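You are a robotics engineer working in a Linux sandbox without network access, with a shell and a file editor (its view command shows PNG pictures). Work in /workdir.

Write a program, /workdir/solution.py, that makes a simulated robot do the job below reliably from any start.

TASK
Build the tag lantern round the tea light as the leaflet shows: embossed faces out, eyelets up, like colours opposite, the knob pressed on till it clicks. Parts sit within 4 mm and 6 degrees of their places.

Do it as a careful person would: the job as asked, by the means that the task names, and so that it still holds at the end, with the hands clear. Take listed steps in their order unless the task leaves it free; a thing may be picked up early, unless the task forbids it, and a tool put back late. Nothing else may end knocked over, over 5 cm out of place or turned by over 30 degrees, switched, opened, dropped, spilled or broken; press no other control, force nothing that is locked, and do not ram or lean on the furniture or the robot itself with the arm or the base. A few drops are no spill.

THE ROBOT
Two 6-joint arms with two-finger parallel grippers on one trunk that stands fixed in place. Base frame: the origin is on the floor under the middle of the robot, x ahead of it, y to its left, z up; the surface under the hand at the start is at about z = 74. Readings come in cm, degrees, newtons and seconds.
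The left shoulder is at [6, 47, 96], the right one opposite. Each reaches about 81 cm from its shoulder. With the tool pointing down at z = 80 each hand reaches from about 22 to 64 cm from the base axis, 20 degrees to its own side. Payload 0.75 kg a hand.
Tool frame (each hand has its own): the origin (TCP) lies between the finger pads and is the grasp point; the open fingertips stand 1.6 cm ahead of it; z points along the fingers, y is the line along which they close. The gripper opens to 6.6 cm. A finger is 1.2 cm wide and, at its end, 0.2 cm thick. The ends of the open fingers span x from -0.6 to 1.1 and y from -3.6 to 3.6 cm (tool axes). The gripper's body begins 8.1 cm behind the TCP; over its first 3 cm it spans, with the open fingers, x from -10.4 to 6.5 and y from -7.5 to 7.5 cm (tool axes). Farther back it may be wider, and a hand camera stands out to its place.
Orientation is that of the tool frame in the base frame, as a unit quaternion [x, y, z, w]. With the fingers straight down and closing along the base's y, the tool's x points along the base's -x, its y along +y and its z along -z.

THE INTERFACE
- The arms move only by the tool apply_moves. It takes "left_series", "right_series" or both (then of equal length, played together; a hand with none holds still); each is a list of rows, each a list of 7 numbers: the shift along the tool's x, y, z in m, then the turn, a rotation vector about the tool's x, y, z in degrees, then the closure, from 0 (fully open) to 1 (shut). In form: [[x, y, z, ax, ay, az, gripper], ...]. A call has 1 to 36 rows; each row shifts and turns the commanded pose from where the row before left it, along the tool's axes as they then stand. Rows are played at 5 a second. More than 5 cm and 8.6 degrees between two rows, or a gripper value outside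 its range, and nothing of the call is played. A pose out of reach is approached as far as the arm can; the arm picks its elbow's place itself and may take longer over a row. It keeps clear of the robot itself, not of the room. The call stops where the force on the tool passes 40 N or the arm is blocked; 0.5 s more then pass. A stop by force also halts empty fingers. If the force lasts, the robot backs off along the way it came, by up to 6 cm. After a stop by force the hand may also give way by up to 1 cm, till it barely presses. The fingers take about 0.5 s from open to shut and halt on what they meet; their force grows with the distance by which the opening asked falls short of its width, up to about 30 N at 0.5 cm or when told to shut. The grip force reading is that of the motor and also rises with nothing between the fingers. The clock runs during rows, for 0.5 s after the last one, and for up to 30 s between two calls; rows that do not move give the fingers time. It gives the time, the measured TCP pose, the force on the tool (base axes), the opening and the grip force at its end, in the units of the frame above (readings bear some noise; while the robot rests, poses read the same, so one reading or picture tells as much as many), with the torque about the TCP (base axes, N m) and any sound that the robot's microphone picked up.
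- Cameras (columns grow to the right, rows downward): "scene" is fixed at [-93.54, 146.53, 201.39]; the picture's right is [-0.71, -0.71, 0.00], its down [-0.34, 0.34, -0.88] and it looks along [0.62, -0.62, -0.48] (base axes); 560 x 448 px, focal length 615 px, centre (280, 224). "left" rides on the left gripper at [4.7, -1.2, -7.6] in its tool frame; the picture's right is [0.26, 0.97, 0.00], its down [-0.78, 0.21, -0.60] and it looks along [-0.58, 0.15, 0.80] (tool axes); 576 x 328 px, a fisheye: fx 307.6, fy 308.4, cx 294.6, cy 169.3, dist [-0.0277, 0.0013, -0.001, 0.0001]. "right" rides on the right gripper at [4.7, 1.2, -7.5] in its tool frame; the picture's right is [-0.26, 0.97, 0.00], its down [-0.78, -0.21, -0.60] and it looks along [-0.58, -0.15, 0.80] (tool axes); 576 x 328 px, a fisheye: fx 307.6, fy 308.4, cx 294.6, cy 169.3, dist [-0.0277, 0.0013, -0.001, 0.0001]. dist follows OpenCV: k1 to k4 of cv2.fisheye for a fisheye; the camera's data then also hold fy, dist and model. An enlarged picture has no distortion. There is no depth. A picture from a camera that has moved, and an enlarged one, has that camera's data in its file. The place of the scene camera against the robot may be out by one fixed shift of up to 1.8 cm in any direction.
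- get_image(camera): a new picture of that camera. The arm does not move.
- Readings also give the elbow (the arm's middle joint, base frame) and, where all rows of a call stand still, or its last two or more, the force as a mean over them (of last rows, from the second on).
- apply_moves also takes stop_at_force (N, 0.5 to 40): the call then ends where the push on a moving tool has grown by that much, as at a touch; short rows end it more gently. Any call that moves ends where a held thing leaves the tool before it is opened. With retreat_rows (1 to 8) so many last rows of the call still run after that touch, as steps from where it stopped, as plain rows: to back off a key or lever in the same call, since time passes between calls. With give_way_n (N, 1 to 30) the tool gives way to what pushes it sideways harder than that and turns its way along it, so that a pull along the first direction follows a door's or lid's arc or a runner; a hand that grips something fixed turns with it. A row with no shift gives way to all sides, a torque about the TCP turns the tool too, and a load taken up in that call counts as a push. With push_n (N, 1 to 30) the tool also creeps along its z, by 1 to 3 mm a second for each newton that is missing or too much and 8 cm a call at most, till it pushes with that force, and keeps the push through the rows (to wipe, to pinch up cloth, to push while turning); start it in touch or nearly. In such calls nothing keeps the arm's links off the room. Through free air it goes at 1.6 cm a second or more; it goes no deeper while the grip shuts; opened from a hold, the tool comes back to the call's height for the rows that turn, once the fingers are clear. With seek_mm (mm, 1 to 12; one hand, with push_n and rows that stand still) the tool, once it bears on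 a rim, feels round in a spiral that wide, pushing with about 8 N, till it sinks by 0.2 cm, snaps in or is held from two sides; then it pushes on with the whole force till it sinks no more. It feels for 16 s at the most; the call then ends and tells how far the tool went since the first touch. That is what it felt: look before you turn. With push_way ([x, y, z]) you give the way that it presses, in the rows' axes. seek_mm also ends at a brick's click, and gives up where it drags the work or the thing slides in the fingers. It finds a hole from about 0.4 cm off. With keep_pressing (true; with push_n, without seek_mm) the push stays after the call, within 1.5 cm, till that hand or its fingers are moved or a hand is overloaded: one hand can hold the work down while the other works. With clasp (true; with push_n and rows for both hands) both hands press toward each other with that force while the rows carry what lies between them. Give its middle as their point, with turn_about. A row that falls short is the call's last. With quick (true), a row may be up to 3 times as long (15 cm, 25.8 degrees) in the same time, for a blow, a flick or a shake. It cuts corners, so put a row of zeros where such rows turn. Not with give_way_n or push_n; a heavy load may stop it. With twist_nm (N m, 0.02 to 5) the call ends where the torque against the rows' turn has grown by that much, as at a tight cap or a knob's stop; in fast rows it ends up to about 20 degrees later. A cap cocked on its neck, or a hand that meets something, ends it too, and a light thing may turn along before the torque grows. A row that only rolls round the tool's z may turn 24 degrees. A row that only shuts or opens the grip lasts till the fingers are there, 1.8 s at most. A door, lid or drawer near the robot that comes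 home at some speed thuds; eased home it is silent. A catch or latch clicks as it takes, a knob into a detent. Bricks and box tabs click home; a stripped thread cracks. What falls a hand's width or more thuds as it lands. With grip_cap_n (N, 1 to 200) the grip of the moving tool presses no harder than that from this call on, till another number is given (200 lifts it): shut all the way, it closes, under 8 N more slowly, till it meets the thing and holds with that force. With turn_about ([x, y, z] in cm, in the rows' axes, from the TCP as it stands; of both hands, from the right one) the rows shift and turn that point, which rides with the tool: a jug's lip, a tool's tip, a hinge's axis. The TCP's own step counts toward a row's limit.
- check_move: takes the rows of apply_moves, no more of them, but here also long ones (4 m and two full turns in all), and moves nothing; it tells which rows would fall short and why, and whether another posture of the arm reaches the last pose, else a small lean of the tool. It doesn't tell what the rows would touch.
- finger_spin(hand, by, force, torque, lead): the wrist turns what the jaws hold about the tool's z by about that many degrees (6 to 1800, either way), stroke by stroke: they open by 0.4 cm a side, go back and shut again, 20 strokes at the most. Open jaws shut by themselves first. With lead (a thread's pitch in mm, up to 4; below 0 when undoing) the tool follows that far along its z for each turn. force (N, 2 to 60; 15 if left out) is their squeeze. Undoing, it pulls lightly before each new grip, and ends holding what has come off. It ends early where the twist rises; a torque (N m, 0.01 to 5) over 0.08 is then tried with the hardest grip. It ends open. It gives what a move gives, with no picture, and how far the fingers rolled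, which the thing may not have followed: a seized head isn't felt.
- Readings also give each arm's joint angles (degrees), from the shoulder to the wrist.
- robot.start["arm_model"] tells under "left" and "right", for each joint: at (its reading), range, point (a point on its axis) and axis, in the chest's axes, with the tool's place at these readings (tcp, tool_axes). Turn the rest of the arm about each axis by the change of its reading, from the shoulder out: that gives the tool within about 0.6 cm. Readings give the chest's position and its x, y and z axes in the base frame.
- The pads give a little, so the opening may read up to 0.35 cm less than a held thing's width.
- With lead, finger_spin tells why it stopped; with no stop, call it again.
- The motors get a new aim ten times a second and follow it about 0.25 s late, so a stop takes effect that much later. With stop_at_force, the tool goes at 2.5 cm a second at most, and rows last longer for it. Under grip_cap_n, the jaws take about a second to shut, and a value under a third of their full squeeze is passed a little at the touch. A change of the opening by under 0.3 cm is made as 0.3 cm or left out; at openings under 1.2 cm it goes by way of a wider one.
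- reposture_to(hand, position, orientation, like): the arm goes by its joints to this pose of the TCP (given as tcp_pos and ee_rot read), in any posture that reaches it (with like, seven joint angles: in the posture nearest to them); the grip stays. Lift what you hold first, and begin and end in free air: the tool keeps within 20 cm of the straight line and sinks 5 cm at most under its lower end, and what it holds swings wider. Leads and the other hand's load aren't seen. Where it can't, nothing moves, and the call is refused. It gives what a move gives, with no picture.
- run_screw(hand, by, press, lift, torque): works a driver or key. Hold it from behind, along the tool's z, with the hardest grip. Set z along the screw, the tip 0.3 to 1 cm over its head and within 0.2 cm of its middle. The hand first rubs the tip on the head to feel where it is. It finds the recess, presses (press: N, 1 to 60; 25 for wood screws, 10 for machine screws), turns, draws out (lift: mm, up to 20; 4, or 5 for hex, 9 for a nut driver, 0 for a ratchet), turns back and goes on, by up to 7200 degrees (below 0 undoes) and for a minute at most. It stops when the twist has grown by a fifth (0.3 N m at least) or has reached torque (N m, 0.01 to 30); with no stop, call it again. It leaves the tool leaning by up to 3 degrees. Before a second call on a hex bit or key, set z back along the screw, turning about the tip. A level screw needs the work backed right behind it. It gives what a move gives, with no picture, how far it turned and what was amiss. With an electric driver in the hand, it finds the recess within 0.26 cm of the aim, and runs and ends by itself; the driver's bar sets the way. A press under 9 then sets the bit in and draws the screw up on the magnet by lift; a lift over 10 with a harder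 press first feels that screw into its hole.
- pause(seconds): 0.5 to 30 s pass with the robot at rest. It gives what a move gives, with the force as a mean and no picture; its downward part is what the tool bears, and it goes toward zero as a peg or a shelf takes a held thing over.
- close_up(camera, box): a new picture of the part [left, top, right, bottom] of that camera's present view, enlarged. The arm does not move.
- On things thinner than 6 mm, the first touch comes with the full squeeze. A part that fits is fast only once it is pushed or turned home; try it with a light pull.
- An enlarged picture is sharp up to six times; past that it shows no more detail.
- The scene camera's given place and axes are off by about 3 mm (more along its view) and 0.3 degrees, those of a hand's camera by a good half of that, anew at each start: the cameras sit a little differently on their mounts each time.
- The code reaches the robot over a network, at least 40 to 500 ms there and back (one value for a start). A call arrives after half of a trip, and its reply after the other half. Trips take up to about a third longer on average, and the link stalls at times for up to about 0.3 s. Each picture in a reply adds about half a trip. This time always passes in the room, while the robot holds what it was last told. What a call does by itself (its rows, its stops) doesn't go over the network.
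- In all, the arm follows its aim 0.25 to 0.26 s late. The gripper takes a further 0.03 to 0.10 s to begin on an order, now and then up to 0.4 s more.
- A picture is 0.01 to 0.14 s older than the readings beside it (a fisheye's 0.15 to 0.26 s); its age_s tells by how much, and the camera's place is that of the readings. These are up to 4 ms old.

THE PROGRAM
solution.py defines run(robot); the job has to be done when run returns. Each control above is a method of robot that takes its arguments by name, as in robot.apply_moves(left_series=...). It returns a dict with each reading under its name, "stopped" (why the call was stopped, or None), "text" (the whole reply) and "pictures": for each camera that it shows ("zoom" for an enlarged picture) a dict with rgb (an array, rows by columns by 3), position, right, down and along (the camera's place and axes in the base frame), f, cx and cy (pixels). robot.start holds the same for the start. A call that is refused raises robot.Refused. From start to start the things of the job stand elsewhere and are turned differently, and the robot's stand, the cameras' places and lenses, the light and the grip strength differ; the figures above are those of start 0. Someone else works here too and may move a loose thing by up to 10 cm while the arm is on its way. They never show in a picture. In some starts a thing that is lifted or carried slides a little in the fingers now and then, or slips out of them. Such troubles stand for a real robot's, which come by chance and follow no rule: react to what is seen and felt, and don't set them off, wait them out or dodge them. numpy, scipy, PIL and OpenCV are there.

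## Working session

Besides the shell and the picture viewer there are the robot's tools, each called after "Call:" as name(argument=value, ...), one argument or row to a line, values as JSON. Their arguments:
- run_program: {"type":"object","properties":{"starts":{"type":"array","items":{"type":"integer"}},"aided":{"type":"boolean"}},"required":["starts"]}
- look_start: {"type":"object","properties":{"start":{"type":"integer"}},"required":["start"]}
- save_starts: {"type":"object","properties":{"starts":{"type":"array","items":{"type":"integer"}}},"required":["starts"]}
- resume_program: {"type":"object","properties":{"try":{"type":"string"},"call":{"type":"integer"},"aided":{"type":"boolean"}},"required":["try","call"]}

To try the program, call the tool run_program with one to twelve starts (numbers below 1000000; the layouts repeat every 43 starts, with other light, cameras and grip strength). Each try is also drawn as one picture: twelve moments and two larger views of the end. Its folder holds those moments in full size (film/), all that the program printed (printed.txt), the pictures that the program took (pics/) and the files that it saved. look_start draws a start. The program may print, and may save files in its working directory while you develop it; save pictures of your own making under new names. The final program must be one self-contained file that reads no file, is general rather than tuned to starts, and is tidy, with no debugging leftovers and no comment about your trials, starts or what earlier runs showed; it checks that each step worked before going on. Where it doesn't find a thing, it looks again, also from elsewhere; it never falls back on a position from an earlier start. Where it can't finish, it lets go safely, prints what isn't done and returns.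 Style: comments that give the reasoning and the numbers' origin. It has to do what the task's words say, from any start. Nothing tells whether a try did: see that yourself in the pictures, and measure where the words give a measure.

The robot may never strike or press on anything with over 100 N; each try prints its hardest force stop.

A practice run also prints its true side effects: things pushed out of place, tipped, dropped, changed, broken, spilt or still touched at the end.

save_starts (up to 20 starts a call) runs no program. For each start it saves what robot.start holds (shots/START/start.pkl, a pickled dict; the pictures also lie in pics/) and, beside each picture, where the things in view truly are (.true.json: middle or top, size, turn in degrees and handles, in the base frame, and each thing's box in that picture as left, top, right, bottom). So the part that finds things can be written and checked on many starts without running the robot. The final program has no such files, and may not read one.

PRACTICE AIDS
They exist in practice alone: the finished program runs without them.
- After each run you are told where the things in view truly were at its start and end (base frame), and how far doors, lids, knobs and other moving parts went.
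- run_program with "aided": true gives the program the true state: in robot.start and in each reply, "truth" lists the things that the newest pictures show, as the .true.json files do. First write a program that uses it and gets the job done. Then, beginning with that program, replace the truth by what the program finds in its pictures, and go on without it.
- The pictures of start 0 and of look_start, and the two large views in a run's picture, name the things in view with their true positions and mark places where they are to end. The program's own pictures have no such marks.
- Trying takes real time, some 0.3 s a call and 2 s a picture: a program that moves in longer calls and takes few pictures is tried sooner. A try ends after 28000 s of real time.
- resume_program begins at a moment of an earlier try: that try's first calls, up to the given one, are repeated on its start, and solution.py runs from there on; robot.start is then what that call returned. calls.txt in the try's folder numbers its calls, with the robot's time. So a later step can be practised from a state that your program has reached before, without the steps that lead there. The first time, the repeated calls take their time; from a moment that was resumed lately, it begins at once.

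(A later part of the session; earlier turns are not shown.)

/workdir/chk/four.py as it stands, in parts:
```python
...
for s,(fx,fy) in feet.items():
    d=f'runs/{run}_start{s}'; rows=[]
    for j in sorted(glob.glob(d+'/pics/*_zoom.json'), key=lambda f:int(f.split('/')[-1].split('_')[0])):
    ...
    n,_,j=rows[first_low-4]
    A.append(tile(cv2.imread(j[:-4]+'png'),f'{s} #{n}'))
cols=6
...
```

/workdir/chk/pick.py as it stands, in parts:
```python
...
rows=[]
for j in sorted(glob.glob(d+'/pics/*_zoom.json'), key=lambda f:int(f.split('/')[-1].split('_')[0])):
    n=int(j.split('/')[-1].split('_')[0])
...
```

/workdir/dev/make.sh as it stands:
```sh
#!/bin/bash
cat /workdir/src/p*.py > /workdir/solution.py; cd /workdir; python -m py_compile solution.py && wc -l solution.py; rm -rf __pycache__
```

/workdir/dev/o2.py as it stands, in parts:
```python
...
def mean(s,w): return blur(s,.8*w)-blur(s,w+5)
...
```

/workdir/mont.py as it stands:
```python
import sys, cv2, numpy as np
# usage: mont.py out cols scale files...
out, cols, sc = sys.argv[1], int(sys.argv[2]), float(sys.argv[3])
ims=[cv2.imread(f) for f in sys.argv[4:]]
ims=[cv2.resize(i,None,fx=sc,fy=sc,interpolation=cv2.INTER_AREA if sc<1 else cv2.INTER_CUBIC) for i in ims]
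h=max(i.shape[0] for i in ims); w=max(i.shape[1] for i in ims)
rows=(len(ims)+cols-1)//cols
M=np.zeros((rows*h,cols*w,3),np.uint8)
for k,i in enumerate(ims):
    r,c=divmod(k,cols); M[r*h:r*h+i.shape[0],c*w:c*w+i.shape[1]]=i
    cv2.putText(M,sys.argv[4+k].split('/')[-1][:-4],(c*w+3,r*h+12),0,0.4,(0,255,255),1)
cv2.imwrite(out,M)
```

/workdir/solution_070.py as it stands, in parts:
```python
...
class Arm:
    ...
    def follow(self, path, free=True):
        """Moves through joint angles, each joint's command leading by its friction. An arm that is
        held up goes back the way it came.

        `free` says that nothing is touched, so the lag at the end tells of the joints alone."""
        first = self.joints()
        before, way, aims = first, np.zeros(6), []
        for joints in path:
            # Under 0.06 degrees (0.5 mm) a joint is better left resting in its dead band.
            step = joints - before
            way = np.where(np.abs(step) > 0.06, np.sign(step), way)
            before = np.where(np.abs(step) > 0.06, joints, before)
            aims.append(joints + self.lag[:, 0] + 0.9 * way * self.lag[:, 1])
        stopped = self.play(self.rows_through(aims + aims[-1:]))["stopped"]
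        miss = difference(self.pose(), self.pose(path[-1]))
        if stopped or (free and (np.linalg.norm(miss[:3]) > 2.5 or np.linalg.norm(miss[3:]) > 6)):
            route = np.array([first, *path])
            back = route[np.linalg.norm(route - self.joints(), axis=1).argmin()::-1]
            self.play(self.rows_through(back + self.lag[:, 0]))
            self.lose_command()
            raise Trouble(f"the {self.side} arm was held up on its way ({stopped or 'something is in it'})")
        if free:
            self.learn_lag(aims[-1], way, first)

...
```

View /workdir/runs/071_start666/film.png

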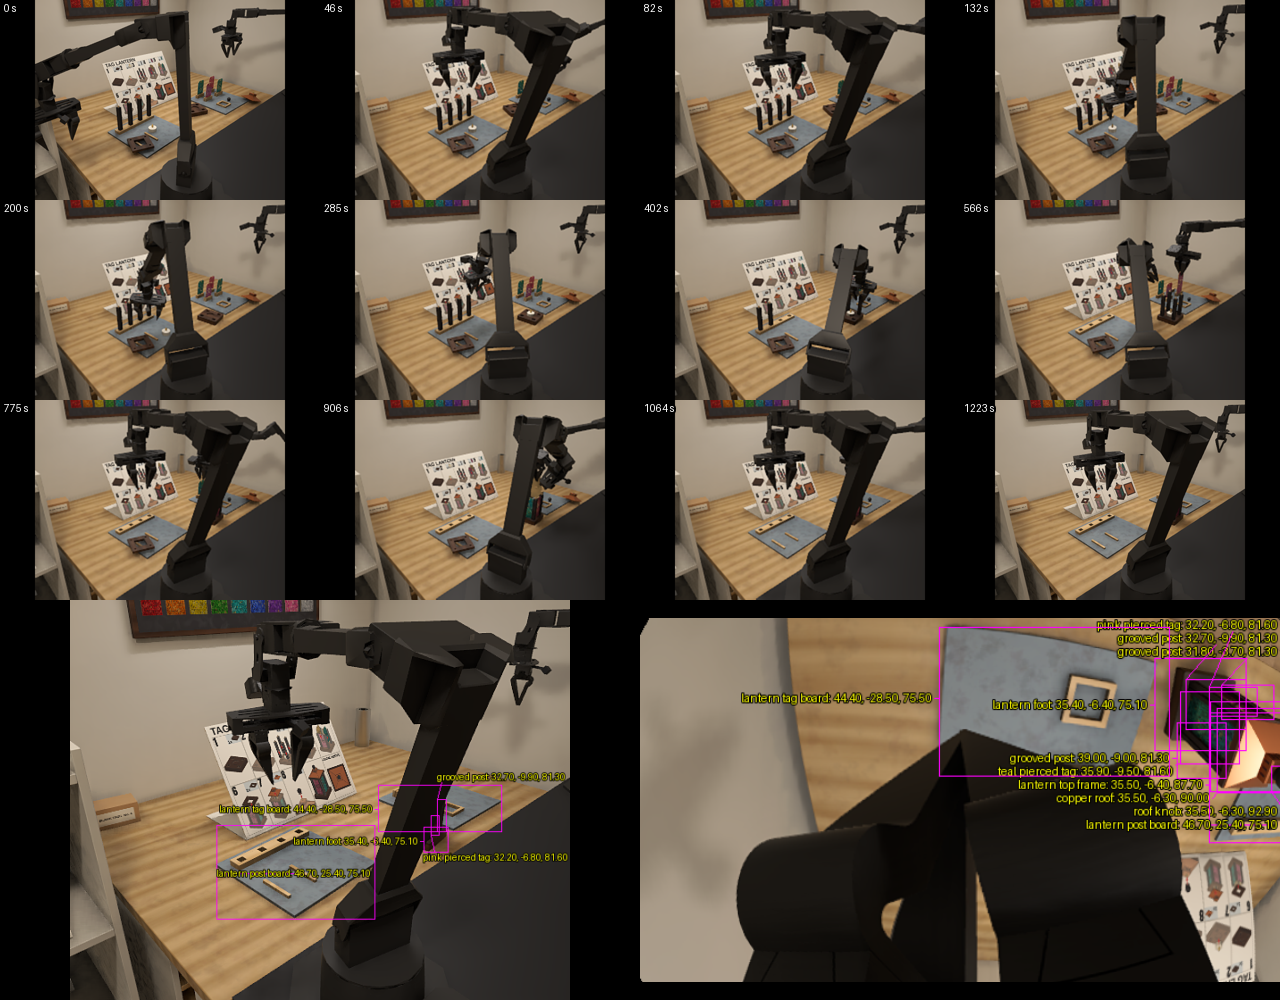

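```bash
cd /workdir && cat > solution.py <<'EOF'
def run(robot):
    s = robot.start
    print(s["text"])
    for cam in ("scene", "left", "right"):
        robot.get_image(camera=cam)
    print(robot.pause(seconds=1)["text"])
EOF
grep -n "def watch" -A62 solution_070.py | head -150
```

```text
1897:    def watch(self, arm, focus, slant, azimuths, stations):
1898-        """Sends the other hand to look at the focus, out of the way of this one's `stations`.
1899-        From 20 cm, some 8 cm show between its fingers; the roof is wider."""
1900-        other = self.other(arm)
1901-        extra = [body for T in stations for body in arm.bodies(arm.reach(T))]
1902-        sight = [(body.shape, body.world) for body in self.things if body is not self.foot] + arm.bodies()[:2]
1903-        distance = 24 if arm.held.shape is ROOF else 20
1904-        self.travel(other, self.viewpoint(other, focus, distance, slant, azimuths, extra, sight))
1905-
1906-    def side_views(self, other, focus):
1907-        """Pictures by the watching hand, laid on the lantern, which a touch may have shifted a little."""
1908-        views, foot = self.pictures(other, focus), self.foot
1909-        foot.doubt = np.array([0.3, 0.3, 0, 0, 0, 1.2])
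1910-        free = [foot, other.hand] + [body for body in (self.frame, self.roof) if body in self.built]
1911-        start, tries = [body.T for body in free], []
1912-        for scale in (1.3, 3, 0.7, 5):
1913-            Fit(views, self.landmarks, free[:2]).search(scale).run()
1914-            tries.append((Fit(views, self.landmarks, free).polish().support()[0], [body.T for body in free]))
1915-            put(free, start)
1916-            if tries[-1][0] > 0.8:
1917-                break
1918-        share, poses = max(tries, key=lambda tried: tried[0])
1919-        if share < 0.45:
1920-            raise Lost(foot)
1921-        put(free, poses)
1922-        other.correct(other.hand.T)
1923-        return views
1924-
1925-    def measure(self, arm, base, focus, pushed=False):
1926-        """Finds the held part against the `base` that is to take it, in the pictures of both hands.
1927-
1928-        Posts stand all but straight, unless the part may have `pushed` them aside."""
1929-        held, other, loose = arm.held, self.other(arm), [body for body in base if body is not self.foot]
1930-        put(self.seats, self.seats.values())
1931-        side, own = self.side_views(other, focus), self.pictures(arm, focus)
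1932-        views, both = own + side, self.landmarks + [held]
1933-        start = arm.hand.T, arm.pads.T
1934-        for scale in (1, 3):  # the wider search is for a part that has slid in the fingers
1935-            arm.hand.T, arm.pads.T = start
1936-            Fit(own, [held], [arm.pads]).search(scale).search(0.3).polish()
1937-            Fit(views, both, [arm.hand]).search(1.6).search(0.4)
1938-            Fit(views, [held], [arm.pads]).search(0.7 * scale).polish()
1939-            for body in loose:
1940-                if pushed or body.shape is not POST:
1941-                    seat = self.seats[body]
1942-                    starts = [seat] + (splayed(seat, inverse(self.foot.world) @ held.world) if pushed else [])
1943-                    best_of(body, starts, lambda: Fit(views, [body], [body]).search(2).search(1).polish().support()[0])
1944-            fit = Fit(views, both, [arm.pads, arm.hand, other.hand] + loose).polish((6, 4, 3, 3))
1945-            if fit.support(held)[0] > 0.45:
1946-                arm.correct(arm.hand.T)
1947-                return fit
1948-        arm.hand.T, arm.pads.T = start
1949-        raise Lost(held)
1950-
1951-    def find_in_hand(self, arm):
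1952-        """The held part has swung in the fingers. The other hand looks at it from the side, and
1953-        every pivot about the line on which they close is tried."""
1954-        part, other = arm.held, self.other(arm)
1955-        middle = np.array([0.3, 0, 0.8])  # of the pads
1956-        pivots = [pose(middle, turn([0, angle, 0])) @ pose(-middle) for angle in range(-60, 61, 10)]
1957-        points = np.vstack([apply(arm.pose() @ pivot @ part.T, part.shape.dots) for pivot in pivots[3:10:3]])[::5]
1958-        sight = [(body.shape, body.world) for body in self.things if body is not part]
1959-        azimuths = bearing(arm.pose()[:3, 1]) + np.array([20, -20, 160, -160])
```

Call:
resume_program(
  try="071_start666",
  call=621,
)

```text
start 666: the program ran to its end; ended at 1043 s after 4 calls; force stops 0; side effects: lantern roof is still touched; picture: runs/072_start666/film.png
truly, at the start (base frame, cm): lantern foot middle [45.7, -6.9, 75.1], turned 159.0 degrees; battery tea light middle [45.9, 23.5, 76.6], turned -82.0 degrees; grooved post middle [54.9, 34.9, 81.5], turned -86.0 degrees; grooved post middle [55.3, 28.9, 81.5], turned -86.0 degrees; grooved post middle [55.8, 22.9, 81.5], turned -86.0 degrees; grooved post middle [56.2, 16.9, 81.5], turned -86.0 degrees; pink pierced tag middle [49.0, -23.0, 80.2], turned -90.0 degrees; teal pierced tag middle [49.0, -34.0, 80.2], turned -90.0 degrees; pink pierced tag middle [55.0, -34.0, 80.2], turned -90.0 degrees; teal pierced tag middle [55.0, -23.0, 80.2], turned -90.0 degrees; lantern top frame middle [40.6, 34.8, 76.1], turned -21.0 degrees; copper roof middle [31.5, -42.8, 77.1], turned 80.0 degrees; roof knob middle [39.7, -30.8, 75.9], turned -98.0 degrees; lantern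 tag board middle [45.0, -28.5, 75.5], turned -90.0 degrees; inking leaflet middle [68.1, 91.0, 85.3], turned -90.0 degrees
truly, at the end (base frame, cm): lantern foot middle [35.4, -6.4, 75.1], turned -172.0 degrees; grooved post middle [31.8, -3.7, 81.3], turned -172.0 degrees; grooved post middle [38.1, -2.8, 81.3], turned -172.0 degrees; grooved post middle [32.7, -9.9, 81.3], turned -172.0 degrees; pink pierced tag middle [38.5, -6.0, 81.6], turned 98.0 degrees; teal pierced tag middle [35.9, -9.5, 81.6], turned 8.0 degrees; pink pierced tag middle [32.2, -6.8, 81.6], turned -82.0 degrees; teal pierced tag middle [35.0, -3.3, 81.6], turned -172.0 degrees; lantern top frame middle [35.4, -6.4, 87.7], turned -172.0 degrees; copper roof middle [35.9, -6.9, 91.9], turned 97.0 degrees; roof knob middle [39.1, -30.8, 75.9], turned -98.0 degrees; lantern tag board middle [44.4, -28.5, 75.5], turned -90.0 degrees; lantern post board middle [46.7, 25.4, 75.1], turned -86.0 degrees; lantern leaflet middle [74.1, 6.6, 87.3], turned -88.0 degrees
time_s: 1039.8
left_tcp_pos: [20.95, -6.92, 91.65]
left_ee_rot: [0.005, 0.859, 0.013, 0.512]
left_contact_force: [0.5, -0.7, 2.4]
left_ft_torque: [0.08, 0.05, 0.06]
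left_opening: 3.48
left_grasp_force: 0.1
left_joint angles: [92.8, 47.9, 0.0, 62.7, -62.1, 83.6, 108.1]
left_elbow: [4.71, 20.78, 111.69]
right_tcp_pos: [36.34, -7.07, 94.11]
right_ee_rot: [-0.046, 0.999, 0.002, -0.006]
right_contact_force: [2.7, 3.9, 0.3]
right_ft_torque: [-0.08, -0.03, -0.01]
right_opening: 2.9
right_grasp_force: 33.1
right_joint angles: [52.5, 31.1, 0.0, 67.6, 0.7, 81.6, 47.0]
right_elbow: [18.52, -30.68, 118.61]
left joints allow a turn about the tool's z of: [280.0, -60.0]
chest position: [0.0, 0.0, 96.0]
chest axes: [[1.0, 0.0, 0.0], [0.0, 1.0, 0.0], [0.0, 0.0, 1.0]]
time_s: 1042.5
left_tcp_pos: [21.0, -6.86, 91.51]
left_ee_rot: [0.006, 0.858, 0.014, 0.513]
left_contact_force: [-1.2, -1.5, 1.7]
left_mean force: [-0.68, -1.79, 1.93]
left_ft_torque: [0.1, 0.02, 0.04]
left_opening: 3.48
left_grasp_force: 0.0
left_joint angles: [92.7, 48.0, 0.0, 62.9, -62.1, 83.6, 108.2]
left_elbow: [4.71, 20.78, 111.69]
right_tcp_pos: [36.35, -7.09, 94.12]
right_ee_rot: [-0.046, 0.999, 0.002, -0.006]
right_contact_force: [2.0, 3.4, -0.9]
right_mean force: [2.3, 3.33, -0.45]
right_ft_torque: [-0.04, 0.0, -0.03]
right_opening: 2.9
right_grasp_force: 32.6
right_joint angles: [52.5, 31.1, 0.0, 67.7, 0.7, 81.6, 47.0]
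right_elbow: [18.52, -30.68, 118.61]
chest position: [0.0, 0.0, 96.0]
chest axes: [[1.0, 0.0, 0.0], [0.0, 1.0, 0.0], [0.0, 0.0, 1.0]]
```

```bash
cd /workdir && cp solution_070.py solution.py && ls runs/072_start666/pics && python mont.py chk/r.png 2 1.4 $(ls runs/072_start666/pics/*.png | tail -3) runs/072_start666/film/$(ls runs/072_start666/film | tail -1); sed -n 800,904p solution.py
```

```text
676_scene.json
676_scene.png
677_left.json
677_left.png
678_right.json
678_right.png
        if "out of reach" in reply["text"]:  # such a call isn't stopped, but it ends somewhere else
            reply["stopped"] = reply["stopped"] or "it would have met the other arm or a joint's limit"
        self.clicked |= any(line.startswith("heard") and ("snap" in line or "click" in line)
                            for line in reply["text"].splitlines())
        return reply


class Arm:
    """One arm, with what has been learnt about its errors.

    Three poses are kept apart: the commanded one, the one that the motors read (which
    trails the command by the joints' friction) and the true one (the readings plus fixed
    joint offsets, plus what the latest picture showed beyond them)."""

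    def __init__(self, link, side):
        start = link.robot.start
        self.link, self.side = link, side
        chest = rigid(start["chest position"], start["chest axes"])
        self.kinematics = Kinematics(start["arm_model"][side], chest)
        self.shoulder = self.kinematics.points[1]
        self.command = self.read_pose()
        self.closure = 0.0
        self.offsets = np.zeros(6)
        self.seen_error = np.eye(4)
        self.doubt = RAW_DOUBT
        # Per joint, command minus reading = sag + direction * friction; both are learnt.
        self.lag = np.c_[np.zeros(6), [0.35, 0.65, 0.2, 0.2, 0.1, 0.2]]
        self.lag_doubt = np.array([np.diag([0.2, 0.12]) ** 2] * 6)
        picture = start["pictures"][side]
        self.lens = {key: value for key, value in picture.items() if key != "rgb"}
        self.gain = white_balance(picture["rgb"], np.ones(3))
        eye = rigid(picture["position"], [picture[axis] for axis in ("right", "down", "along")])
        self.mount = inverse(self.command) @ eye
        # What is held rides on the pads; it can slide on them and pivot about the closing line.
        self.pads = Body(np.eye(4), doubt=(0.2, 0.12, 0.2, 0.8, 2.0, 1.0))
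        self.held = None
        self.refresh()

    def refresh(self):
        """New bodies for the hand and its camera; earlier pictures keep theirs."""
        self.hand = Body(self.pose(), make_hand(round(self.reading("opening"), 1)), doubt=self.doubt, name=self.side)
        self.camera = Body(self.mount, parent=self.hand)
        self.pads.parent = self.hand

    def hold(self, part, grip):
        """The fingers have shut on a part; `grip` is the tool's pose in the part's frame."""
        self.pads.T = np.eye(4)
        part.T, part.parent, self.held = inverse(grip), self.pads, part

    def release(self):
        """What was held is held no longer; returns it."""
        part, self.held = self.held, None
        if part:
            part.attach(None)
        return part

    def carrying(self, T):
        """The tool's pose that brings the held part to pose T."""
        return T @ inverse(self.pads.T @ self.held.T)

    def reading(self, name):
        return self.link.readings[f"{self.side}_{name}"]

    def read_pose(self):
        return pose(self.reading("tcp_pos"), Rotation.from_quat(self.reading("ee_rot")).as_matrix())

    def joints(self):
        """The motors' angles; the pose reading gives them more finely than their own readings."""
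        rough = np.array(self.reading("joint angles"))[Kinematics.JOINTS]
        fine = self.kinematics.solve(self.read_pose(), rough)
        return rough if fine is None or np.abs(fine - rough).max() > 3 else fine

    def pose(self, joints=None):
        return self.seen_error @ self.kinematics.forward((self.joints() if joints is None else joints) + self.offsets)

    def posture(self, T):
        """Rough motor angles for a true pose, or None where the arm would move badly."""
        joints = self.kinematics.posture(T)
        return joints - self.offsets if joints is not None and is_easy(joints - self.offsets) else None

    def bodies(self, joints=None, opening=None):
        """The hand, the forearm and what is held, as (shape, pose), here or at other joint angles."""
        T, points, axes = self.kinematics.chain((self.joints() if joints is None else joints) + self.offsets)
        T = self.seen_error @ T
        forearm = pose(points[2], np.c_[np.cross(axes[2], axes[3]), axes[2], axes[3]])
        hand = self.hand.shape if opening is None else make_hand(opening)
        held = [(self.held.shape, T @ self.pads.T @ self.held.T)] if self.held else []
        return [(hand, T), (FOREARM, forearm)] + held

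    def correct(self, T):
        """A picture has shown that the tool is truly at T."""
        error = T @ inverse(self.pose()) @ self.seen_error
        self.seen_error = rigid(error[:3, 3], error[:3, :3].T)  # else rounding would treble each time

    def solve(self, T, near=None):
        near = self.joints() if near is None else near
        joints = self.kinematics.solve(inverse(self.seen_error) @ T, near + self.offsets)
        return None if joints is None else joints - self.offsets

    def reach(self, T, near=None):
        joints = self.solve(T, near)
        if joints is None:
            raise Trouble(f"the {self.side} arm can't reach {np.round(T[:3, 3])}")
        return joints
```

View /workdir/chk/r.png

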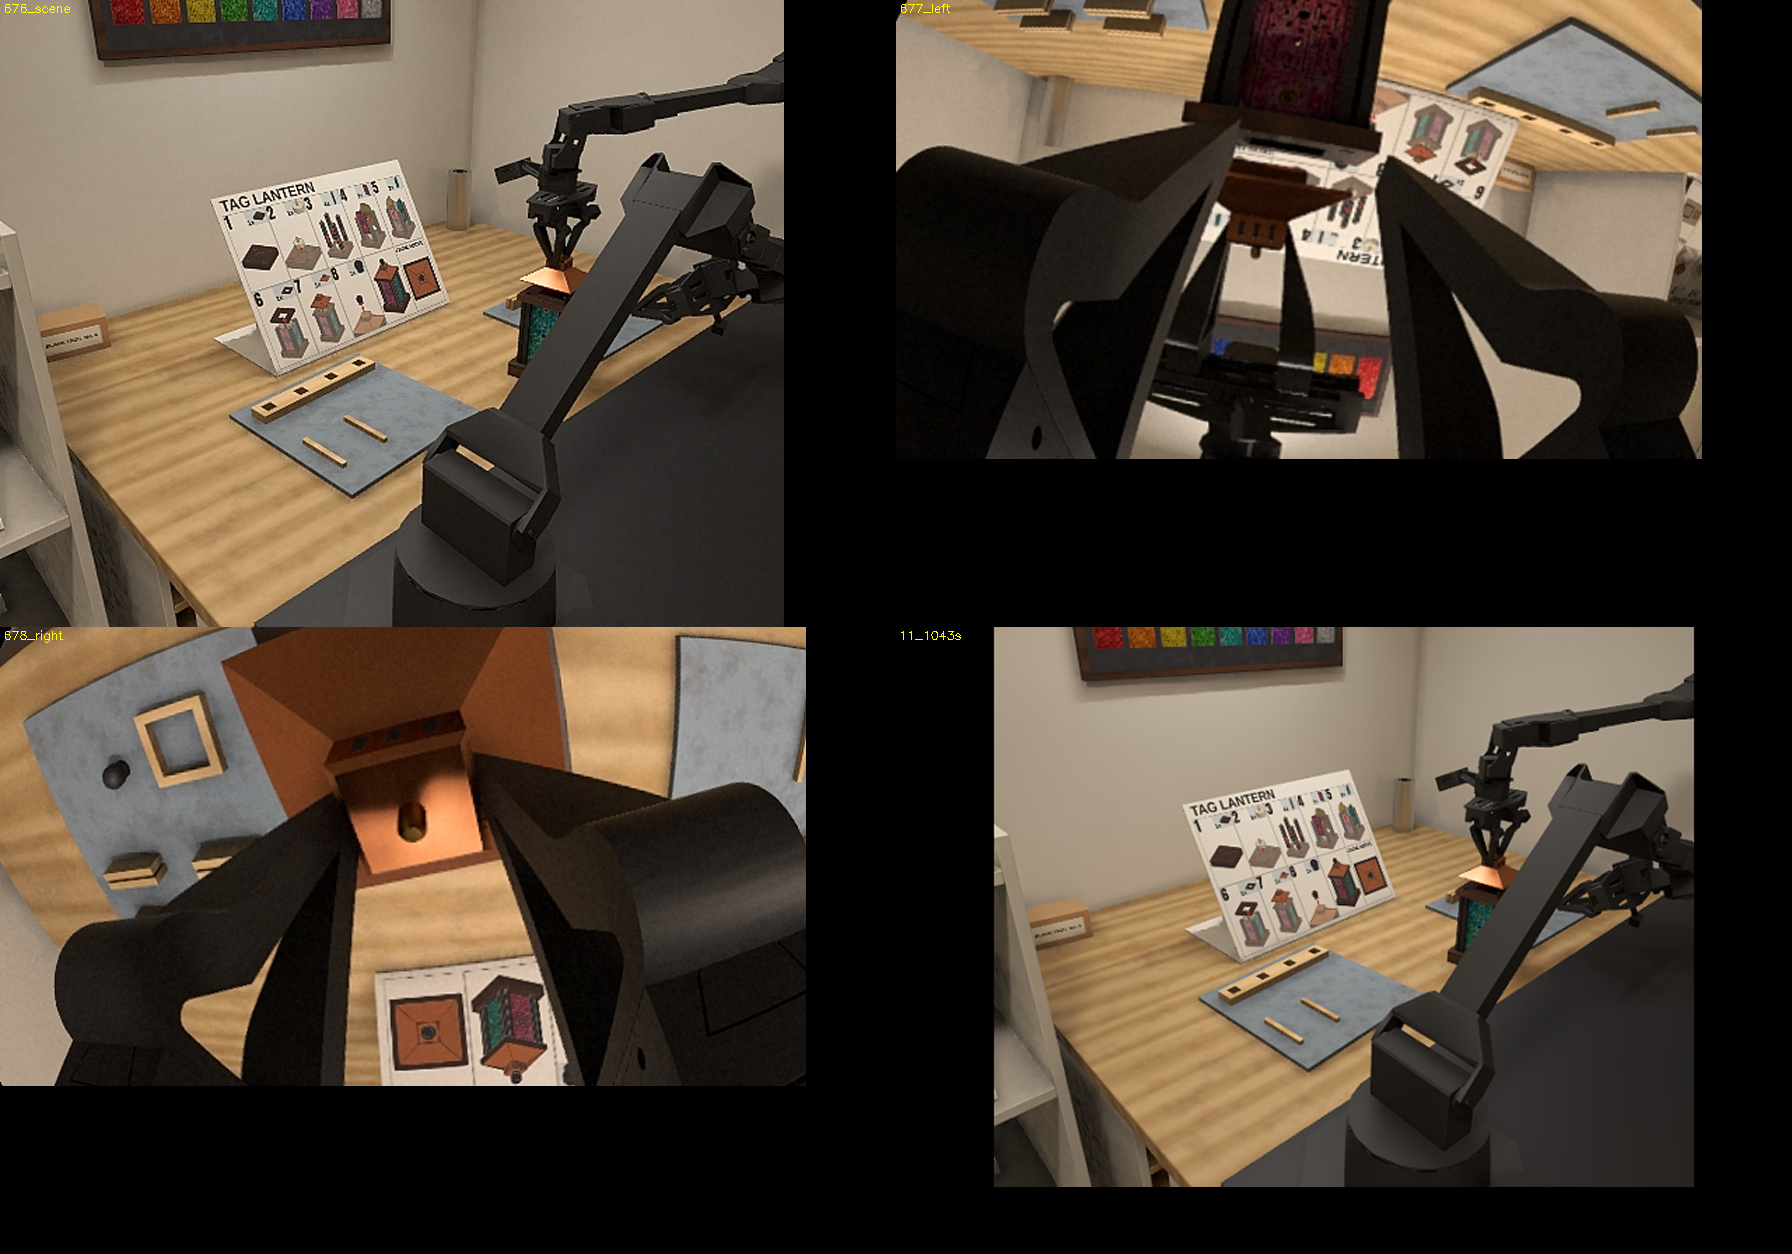

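```bash
cd /workdir && cat > solution.py <<'EOF'
def run(robot):
    s = robot.start
    print(s["stopped"], s["text"])
    for cam in ("scene", "left", "right"):
        robot.get_image(camera=cam)
EOF
grep -n -i "trunk" solution_070.py; grep -n "def viewpoint" -A42 solution_070.py; grep -n "def travel" -A50 solution_070.py; grep -n "def is_easy" -A12 solution_070.py
```

```text
1185:    def viewpoint(self, arm, points, distance, slant, azimuth=None, extra=(), sight=()):
1186-        """A free pose from which the camera sees the points, from about `distance` cm away,
1187-        `slant` degrees off the vertical and, if given, looking toward one of the `azimuth` directions.
1188-
1189-        `extra` lists further obstacles, and `sight` what may hide the points."""
1190-        middle = points.mean(0)
1191-        obstacles = self.obstacles(arm) + self.other(arm).bodies() + list(extra)
1192-        radial = bearing(middle - arm.shoulder)
1193-        ranked = []
1194-        for toward, lean, roll, up, far in itertools.product(
1195-                range(-75, 76, 15), (0, 15, 30, 45, 60), (0, -45, 45, -90, 90), (15, 3), (1, 1.2, 1.45, 1.75)):
1196-            T = tool((0, 0, 0), radial + toward, lean, roll)
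1197-            way = T[:3, :3] @ arm.mount[:3, :3] @ [0, -np.sin(up * RAD), np.cos(up * RAD)]
1198-            cost = ((np.arccos(-way[2]) / RAD - slant) / 15) ** 2 + 3 * (far - 1) + abs(roll) / 300 + 0.2 * (up < 10)
1199-            if azimuth is not None:
1200-                cost += (np.abs(wrap(bearing(way) - np.array(azimuth))).min() / 20) ** 2
1201-            if cost < 6:
1202-                eye = middle - way * distance * far
1203-                T[:3, 3] = eye - T[:3, :3] @ arm.mount[:3, 3]
1204-                joints = arm.posture(T)
1205-                if joints is not None:
1206-                    cost += 3 * any(np.linalg.norm(T[:3, 3] - at) < 6 for at in self.stale)
1207-                    ranked.append((cost + strain(joints), joints, T, eye))
1208-        best, best_cost = None, np.inf
1209-        for cost, joints, T, eye in sorted(ranked, key=lambda option: option[0]):
1210-            if cost >= best_cost:
1211-                break
1212-            mine = arm.bodies(joints)
1213-            cost += 8 * (1 - in_sight(eye, points, [*sight, *mine]).mean())
1214-            if cost < best_cost and self.room(mine, obstacles, 2.5) >= 2.5:
1215-                best, best_cost = T, cost
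1216-        if best is None:
1217-            raise Trouble(f"the {arm.side} hand finds no place to look from")
1218-        self.last_look = best[:3, 3]
1219-        return best
1220-
1221-
1222-def pace(route):
1223-    """Joint angles along a route, one set for a row; each leg starts and ends gently."""
1224-    path = []
1225-    for a, b in zip(route, route[1:]):
1226-        # About 3 cm or 7 degrees of the tool's motion make the longest step.
1227-        length = np.abs((b - a) / [3, 3, 4, 7, 7, 7]).max()
1109:    def travel(self, arm, T, margin=1.5):
1110-        """Goes to a pose by the joints, over whatever stands between."""
1111-        arm.seen_error = np.eye(4)
1112-        first, last = arm.joints(), arm.posture(T)
1113-        last = None if last is None else arm.solve(T, last)
1114-        if last is None:
1115-            raise Trouble(f"the {arm.side} arm can't reach {np.round(T[:3, 3])}")
1116-        obstacles = self.obstacles(arm) + self.other(arm).bodies()
1117-        ends = [(arm.pose(end)[:3, 3], self.room(arm.bodies(end), obstacles, -9) - 0.15) for end in (first, last)]
1118-        if ends[1][1] < -0.3:
1119-            raise Trouble(f"there is no room for the {arm.side} hand at {np.round(T[:3, 3])}")
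1120-
1121-        def is_free(a, b):
1122-            path = pace([a, b])
1123-            for joints in path[len(path) // 2:] + path[:len(path) // 2]:
1124-                mine = arm.bodies(joints)
1125-                if is_easy(a) and is_easy(b) and not is_easy(joints):
1126-                    return False
1127-                # Within 5 cm of either end the gap may be as narrow as it is there.
1128-                tcp = mine[0][1][:3, 3]
1129-                need = min(margin, *(gap + 0.3 * max(0, np.linalg.norm(tcp - at) - 5) for at, gap in ends))
1130-                if self.room(mine, obstacles, need) < need:
1131-                    return False
1132-            return True
1133-
1134-        if is_free(first, last):
1135-            return arm.follow(pace([first, last]))
1136-        # Routes grow from both ends until two of them meet: first up, then back along the fingers, then anyhow.
1137-        routes, random = ([[first]], [[last]]), np.random.default_rng(0)
1138-        for attempt in range(240):
1139-            own, others = routes[attempt % 2], routes[1 - attempt % 2]
1140-            stage = attempt // 2
1141-            route = own[-1] if stage < 6 else own[random.integers(len(own))]
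1142-            here = arm.pose(route[-1])
1143-            step = -5 * here[:3, 2] if stage % 2 else 6 * UP
1144-            if stage >= 6:
1145-                step, here = step + random.normal(size=3) * 5, here @ pose(R=turn(random.normal(size=3) * 12))
1146-            via = arm.solve(shifted(here, step), route[-1])
1147-            if via is not None and is_easy(via) and is_free(route[-1], via):
1148-                own.append(route + [via])
1149-                for far in others[::-1][:4]:
1150-                    if is_free(via, far[-1]):
1151-                        route = own[-1] + far[::-1]
1152-                        return arm.follow(pace(route[::-1] if attempt % 2 else route))
1153-        raise Trouble(f"the {arm.side} arm has no free way to {np.round(T[:3, 3])}")
1154-
1155-    def draw_clear(self, arm):
1156-        """The robot keeps its arms some 2.5 cm apart, and from there lets them move only away from
1157-        each other. Of the 3 cm moves in 26 directions, the one that leaves the most room is made."""
1158-        others, obstacles = self.other(arm).bodies(), self.obstacles(arm)
1159-
773:def is_easy(joints):
774-    """Inside the joints' ranges, clear of a straight elbow or wrist, where the arm stalls or swings
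775-    round, and with the elbow at most 8 cm farther out than the shoulder: a wall stands beside the table."""
776-    outward = -30 * np.sin(joints[0] * RAD) * np.sin(joints[1] * RAD)
777-    inside = (joints > [-170, -100, 24, -125, 14, -168]) & (joints < [170, 67, 165, 125, 122, 168])
778-    return outward < 8 and inside.all()
779-
780-
781-# How far a hand may truly be from its readings: at first, and once the offsets are known.
782-RAW_DOUBT = (1.2, 1.2, 0.8, 3.5, 3.5, 3.0)
783-HAND_DOUBT = (0.25, 0.25, 0.25, 0.5, 0.5, 0.7)
784-SOFTNESS = np.array([1, 1, 1, 3, 3, 3])  # of the joints, against each other: the wrist has the smaller motors
785-
```

Call:
resume_program(
  try="071_start666",
  call=620,
)

```text
start 666: the program ran to its end; ended at 1034 s after 3 calls; force stops 0; side effects: lantern roof is still touched; picture: runs/073_start666/film.png
truly, at the start (base frame, cm): lantern foot middle [45.7, -6.9, 75.1], turned 159.0 degrees; battery tea light middle [45.9, 23.5, 76.6], turned -82.0 degrees; grooved post middle [54.9, 34.9, 81.5], turned -86.0 degrees; grooved post middle [55.3, 28.9, 81.5], turned -86.0 degrees; grooved post middle [55.8, 22.9, 81.5], turned -86.0 degrees; grooved post middle [56.2, 16.9, 81.5], turned -86.0 degrees; pink pierced tag middle [49.0, -23.0, 80.2], turned -90.0 degrees; teal pierced tag middle [49.0, -34.0, 80.2], turned -90.0 degrees; pink pierced tag middle [55.0, -34.0, 80.2], turned -90.0 degrees; teal pierced tag middle [55.0, -23.0, 80.2], turned -90.0 degrees; lantern top frame middle [40.6, 34.8, 76.1], turned -21.0 degrees; copper roof middle [31.5, -42.8, 77.1], turned 80.0 degrees; roof knob middle [39.7, -30.8, 75.9], turned -98.0 degrees; lantern tag board middle [45.0, -28.5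, 75.5], turned -90.0 degrees; inking leaflet middle [68.1, 91.0, 85.3], turned -90.0 degrees
truly, at the end (base frame, cm): lantern foot middle [35.4, -6.4, 75.1], turned -172.0 degrees; grooved post middle [31.8, -3.7, 81.3], turned -172.0 degrees; grooved post middle [38.1, -2.8, 81.3], turned -172.0 degrees; grooved post middle [32.7, -9.9, 81.3], turned -172.0 degrees; teal pierced tag middle [35.9, -9.5, 81.6], turned 8.0 degrees; pink pierced tag middle [32.2, -6.8, 81.6], turned -82.0 degrees; teal pierced tag middle [35.0, -3.3, 81.6], turned -172.0 degrees; lantern top frame middle [35.4, -6.4, 87.7], turned -172.0 degrees; copper roof middle [35.9, -6.8, 91.9], turned 97.0 degrees; roof knob middle [39.1, -30.8, 75.9], turned -98.0 degrees; lantern tag board middle [44.4, -28.5, 75.5], turned -90.0 degrees; lantern post board middle [46.7, 25.4, 75.1], turned -86.0 degrees; lantern leaflet middle [74.1, 6.6, 87.3], turned -88.0 degrees
None time_s: 1032.9
left_tcp_pos: [31.52, 18.1, 115.57]
left_ee_rot: [0.112, 0.959, 0.193, 0.173]
left_contact_force: [-1.8, 6.9, -4.3]
left_ft_torque: [0.04, 0.1, -0.04]
left_opening: 3.48
left_grasp_force: 0.1
left_joint angles: [63.1, 9.9, 0.0, 64.0, -31.3, 111.2, 39.5]
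left_elbow: [11.01, 37.18, 124.49]
right_tcp_pos: [36.32, -7.02, 94.08]
right_ee_rot: [-0.047, 0.999, 0.002, -0.006]
right_contact_force: [3.6, 5.2, 0.5]
right_ft_torque: [-0.09, -0.03, -0.01]
right_opening: 2.9
right_grasp_force: 33.1
right_joint angles: [52.5, 31.2, 0.0, 67.5, 0.7, 81.6, 47.0]
right_elbow: [18.52, -30.58, 118.61]
left joints allow a turn about the tool's z of: [210.0, -130.0]
chest position: [0.0, 0.0, 96.0]
chest axes: [[1.0, 0.0, 0.0], [0.0, 1.0, 0.0], [0.0, 0.0, 1.0]]
```

```bash
cd /workdir && cp solution_070.py solution.py && grep -n "def obstacles" -B3 -A32 solution.py; grep -n "def room" -A22 solution.py; grep -n -i "robot's\|chest" solution.py | head -20; python mont.py chk/r.png 3 1.0 $(ls runs/073_start666/pics/*.png | tail -3)
```

```text
1061-    def other(self, arm):
1062-        return self.right if arm is self.left else self.left
1063-
1064:    def obstacles(self, arm, ignore=()):
1065-        """All that this arm must keep clear of, as (shape, pose)."""
1066-        standing = [body for body in self.furniture + self.things if body not in ignore and not (
1067-            body.rides_on(self.left.hand) or body.rides_on(self.right.hand))]
1068-        return [(body.shape, body.world) for body in standing]
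1069-
1070-    def room(self, mine, obstacles, enough=0.0):
1071-        """The least gap between two sets of (shape, pose); it stops short once under `enough`."""
1072-        least = 6.0
1073-        for shape, T in mine:
1074-            for other, U in obstacles:
1075-                least = min(least, gap_between(shape, T, other, U))
1076-                if least < enough:
1077-                    return least
1078-        return least
1079-
1080-    def choose(self, arm, options, obstacles, margin=0.2):
1081-        """The best of several plans, each (cost, [(tool pose, opening), ...], *whatever is to be returned).
1082-
1083-        Strained postures and narrow gaps add to the cost."""
1084-        postures, gaps, ranked = {}, {}, []
1085-        for cost, stations, *rest in options:
1086-            keys = [((np.round(T, 3) + 0.0).tobytes(), opening) for T, opening in stations]
1087-            for key, (T, _) in zip(keys, stations):
1088-                if key not in postures:
1089-                    postures[key] = arm.posture(T)
1090-                if postures[key] is None:
1091-                    break
1092-            else:
1093-                ranked.append((cost + max(strain(postures[key]) for key in keys), keys, stations, rest))
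1094-        best, best_cost = None, np.inf
1095-        for cost, keys, stations, rest in sorted(ranked, key=lambda plan: plan[0]):
1096-            if cost >= best_cost:
1070:    def room(self, mine, obstacles, enough=0.0):
1071-        """The least gap between two sets of (shape, pose); it stops short once under `enough`."""
1072-        least = 6.0
1073-        for shape, T in mine:
1074-            for other, U in obstacles:
1075-                least = min(least, gap_between(shape, T, other, U))
1076-                if least < enough:
1077-                    return least
1078-        return least
1079-
1080-    def choose(self, arm, options, obstacles, margin=0.2):
1081-        """The best of several plans, each (cost, [(tool pose, opening), ...], *whatever is to be returned).
1082-
1083-        Strained postures and narrow gaps add to the cost."""
1084-        postures, gaps, ranked = {}, {}, []
1085-        for cost, stations, *rest in options:
1086-            keys = [((np.round(T, 3) + 0.0).tobytes(), opening) for T, opening in stations]
1087-            for key, (T, _) in zip(keys, stations):
1088-                if key not in postures:
1089-                    postures[key] = arm.posture(T)
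1090-                if postures[key] is None:
1091-                    break
1092-            else:
--
1160:        def room_at(T):
1161-            mine = arm.bodies(arm.reach(T))
1162-            return min(self.room(mine, others, -9), self.room(mine, obstacles, -9) + 3)
1163-
1164-        ends = [shifted(arm.pose(), 3 * unit(way)) for way in itertools.product((1, 0, -1), repeat=3) if any(way)]
1165-        arm.line(max((T for T in ends if arm.posture(T) is not None), key=room_at, default=arm.pose()), step=3.5)
1166-
1167-    def picture(self, arm, points=None, pad=0.6):
1168-        """An enlarged picture of these points and `pad` cm round them, or the camera's whole view."""
1169-        blockers = [arm.hand, self.other(arm).hand] + self.things
1170-        if points is None or not len(points):
1171-            picture = self.link.call("get_image", camera=arm.side)["pictures"][arm.side]
1172-            gain = white_balance(picture["rgb"], arm.gain)
1173-            arm.gain = 0.7 * arm.gain + 0.3 * gain  # exposure changes with the view; enlarged pictures get the mean
1174-            return View(picture, arm.camera, blockers, gain)
1175-        local = apply(inverse(arm.camera.world), points)
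1176-        pixels = project(arm.lens, local)
1177-        pad *= arm.lens["f"] / np.linalg.norm(local, axis=1).min()
1178-        low, high = np.maximum(pixels.min(0) - pad, 0), np.minimum(pixels.max(0) + pad, HAND_PICTURE)
1179-        half = np.minimum(max(48, (high - low).max() / 2), HAND_PICTURE / 2)  # 96 pixels make a sixfold zoom
1180-        middle = np.clip((low + high) / 2, half, HAND_PICTURE - half)
1181-        box = [int(value) for value in (*(middle - half), *(middle + half))]
1182-        picture = self.link.call("close_up", camera=arm.side, box=box)["pictures"]["zoom"]
9:Sizes of parts, boards and hands are measured from pictures, unless the robot's data give them.
725:    def __init__(self, model, chest):
728:        self.points = apply(chest, np.array(model["point"])[self.JOINTS])
729:        self.axes = unit(np.array(model["axis"])[self.JOINTS]) @ chest[:3, :3].T
730:        self.tool = chest @ rigid(model["tcp"], model["tool_axes"])
817:        chest = rigid(start["chest position"], start["chest axes"])
818:        self.kinematics = Kinematics(start["arm_model"][side], chest)
2192:        The push grows by some 1.5 N a step, until the click or well short of the robot's 40 N limit."""
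```

View /workdir/chk/r.png

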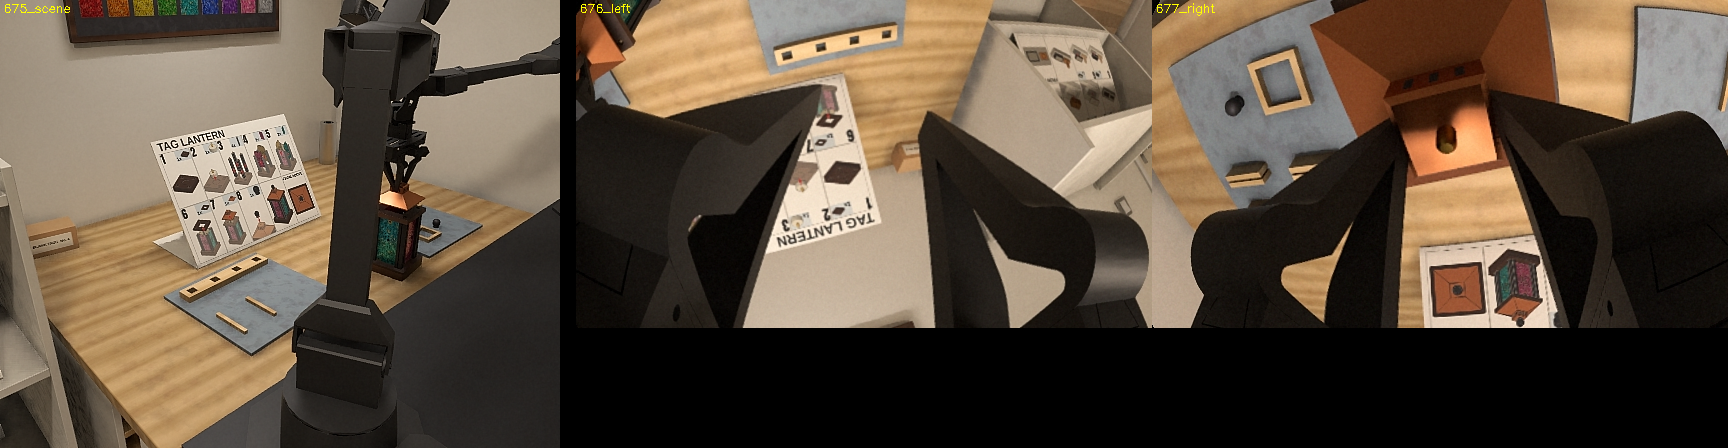

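```bash
cd /workdir && grep -n "furniture" -B3 -A6 solution.py | sed -n 1,80p; grep -l "held up" runs/0[3-7]*/printed.txt | while read f; do echo $f: $(grep "held up" $f); done
```

```text
1054-        self.left, self.right = Arm(self.link, "left"), Arm(self.link, "right")
1055-        table, stand = ((15, 100), (-75, 75), (60, TABLE_Z)), ((-25, 20), (-65, 65), (60, 86))
1056-        wall = (-25, 100), (-75, -62), (60, 140)
1057:        self.furniture = [Body(np.eye(4), make_blocks(box)) for box in (table, stand, wall)]
1058-        self.things = []
1059-        self.last_look, self.stale = None, []  # where a hand last looked from, and where that came to nothing
1060-
1061-    def other(self, arm):
1062-        return self.right if arm is self.left else self.left
1063-
1064-    def obstacles(self, arm, ignore=()):
1065-        """All that this arm must keep clear of, as (shape, pose)."""
1066:        standing = [body for body in self.furniture + self.things if body not in ignore and not (
1067-            body.rides_on(self.left.hand) or body.rides_on(self.right.hand))]
1068-        return [(body.shape, body.world) for body in standing]
1069-
1070-    def room(self, mine, obstacles, enough=0.0):
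1071-        """The least gap between two sets of (shape, pose); it stops short once under `enough`."""
1072-        least = 6.0
--
1313-        # Until the parts are known, the hands keep above all that may stand on the table, and off the shelf.
1314-        unknown = Body(np.eye(4), make_blocks(((25, 70), (-55, 45), (70, 90)), ((63, 90), (-30, 30), (70, 102)),
1315-                                              ((51, 100), (51, 110), (60, 112))))
1316:        self.furniture.append(unknown)
1317-        self.find_mount(self.left)
1318-        self.find_mount(self.right)
1319-        self.calibrate()
1320-        left, right = self.overlook(self.left), self.overlook(self.right)
1321-        self.posts = self.find_board(self.left, left, POST_BOARD, POST_PLACES, {POST: is_jet})
1322-        self.tags = self.find_board(self.right, right, TAG_BOARD, TAG_PLACES, {PINK_TAG: is_pink, TEAL_TAG: is_teal})
--
1325-        x, y, _ = self.tags[0].parent.at
1326-        leaflet = np.vstack([box_corners((x + front, x + 45), (-60, 30), (z,)) for front, z in ((15, 74), (29.5, 101))])
1327-        shelf = make_blocks(((x + 10.5, 100), (y + 88, 110), (60, 112)))
1328:        self.furniture += [Body(np.eye(4), Shape().solid(leaflet, edges=False)), Body(np.eye(4), shelf)]
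1329:        self.furniture.remove(unknown)
1330-        self.table_front = x - 19
1331-        self.open_table = (GRID[..., 0] > self.table_front) & ((GRID[..., 0] < x + 16) | (GRID[..., 1] > 30))
1332-        self.find(self.left, self.frame, left)
1333-        self.find(self.left, self.tea_light, left)
1334-        self.find(self.right, self.roof, right)
1335-
runs/039_start114/printed.txt: post: the right arm was held up on its way (None); trying again post: the right arm was held up on its way (None); trying again post: the left arm was held up on its way (None); trying again
runs/041_start114/printed.txt: post: the right arm was held up on its way (it would have met the other arm or a joint's limit); trying again
runs/045_start315/printed.txt: frame: the right arm was held up on its way (it would have met the other arm or a joint's limit); trying again
runs/048_start399/printed.txt: tea light: the left arm was held up on its way (it would have met the other arm or a joint's limit); trying again tea light: the right arm was held up on its way (it would have met the other arm or a joint's limit); trying again tea light: the right arm was held up on its way (it would have met the other arm or a joint's limit); trying again tea light: the right arm was held up on its way (it would have met the other arm or a joint's limit); trying again tea light: the right arm was held up on its way (it would have met the other arm or a joint's limit); trying again tea light: the right arm was held up on its way (it would have met the other arm or a joint's limit); trying again tea light: the right arm was held up on its way (it would have met the other arm or a joint's limit); trying again tea light: the right arm was held up on its way (it would have met the other arm or a joint's limit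); trying again tea light: the right arm was held up on its way (it would have met the other arm or a joint's limit); trying again tea light: the right arm was held up on its way (it would have met the other arm or a joint's limit); trying again tea light: the right arm was held up on its way (it would have met the other arm or a joint's limit); trying again tea light: the right arm was held up on its way (it would have met the other arm or a joint's limit); trying again
runs/052_start498/printed.txt: post: the left arm was held up on its way (it would have met the other arm or a joint's limit); trying again post: the left arm was held up on its way (it would have met the other arm or a joint's limit); trying again
runs/059_start620/printed.txt: tea light: the left arm was held up on its way (stopped in row 9 (left hand): the force on the tool passed its limit at 41 N (the readings are from after the stop); the commanded pose is now the measured one); trying again
runs/071_start666/printed.txt: roof: the left arm was held up on its way (something is in it); trying again
```

```bash
cd /workdir && grep -l "something is in it" src/*.py && sed -i "s/{stopped or 'something is in it'}/{stopped or 'it ended off its aim'}/" src/*.py && bash dev/make.sh && diff solution_070.py solution.py; awk 'length>120' solution.py | wc -l; python -c "import ast;ast.parse(open('solution.py').read())" && cp solution.py solution_074.py; grep -n -i "start [0-9]\|trial\|earlier run\|debug\|open(\|pickle\|truth" solution.py | head
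F="660:34.9,-6.1 661:37.2,-7.0 662:35.0,-6.3 663:34.7,-5.6 664:35.5,-5.6 665:36.7,-6.6 666:35.4,-6.4 667:35.3,-6.5 668:34.8,-6.9 669:37.1,-5.9 670:34.9,-7.3 671:37.3,-6.8"
cat > chk/last_tag.py <<'EOF'
import sys, glob, json, cv2, numpy as np
# the right hand's last steep picture into the lantern (after the fourth tag), and the last steep side view
run=sys.argv[1]
feet={int(a.split(':')[0]):tuple(map(float,a.split(':')[1].split(','))) for a in sys.argv[2:]}
def tile(j,label):
    im=cv2.imread(j[:-4]+'png'); k=250/max(im.shape[:2]); im=cv2.resize(im,None,fx=k,fy=k,interpolation=cv2.INTER_AREA)
    t=np.zeros((250,250,3),np.uint8); t[:im.shape[0],:im.shape[1]]=np.clip(255*(im/255.)**0.65,0,255)
    cv2.putText(t,label,(4,16),0,0.55,(0,255,255),2); return t
A=[]
for s,(fx,fy) in feet.items():
    d=f'runs/{run}_start{s}'; own=[]; side=[]
    for j in sorted(glob.glob(d+'/pics/*_zoom.json'), key=lambda f:int(f.split('/')[-1].split('_')[0])):
        c=json.load(open(j)); p=np.array(c['position']); n=int(j.split('/')[-1].split('_')[0])
        v=p-[fx,fy,87.0]
        im=cv2.imread(j[:-4]+'png').astype(float)
        copper=((im[...,2]>1.7*im[...,1])&(im[...,1]>1.4*im[...,0])&(im[...,2]>70)).mean()
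        if np.hypot(*v[:2])<8 and 5<v[2]<11.5 and copper<0.15: own.append((n,j))
        elif 14<np.linalg.norm(v)<36 and v[2]/np.linalg.norm(v)>0.5 and c['along'][2]<0: side.append((n,j,v))
    # the last run of own pictures that is answered by a steep side view
    own=[o for o in own if any(0<o[0]-q[0]<=3 for q in side)]
    n,j=own[-1]; m,k,_=[q for q in side if q[0]<n][-1]
    A+= [tile(j,f'{s} #{n}'),tile(k,f'{s} #{m}')]
while len(A)%8: A.append(np.zeros_like(A[0]))
cv2.imwrite(f'chk/last_{run}.png',np.vstack([np.hstack(A[i:i+8]) for i in range(0,len(A),8)]))
EOF
python chk/last_tag.py 071 $F
```

```text
src/p40_arm.py
2531 solution.py
956c956
<             raise Trouble(f"the {self.side} arm was held up on its way ({stopped or 'something is in it'})")
---
>             raise Trouble(f"the {self.side} arm was held up on its way ({stopped or 'it ended off its aim'})")
0
```

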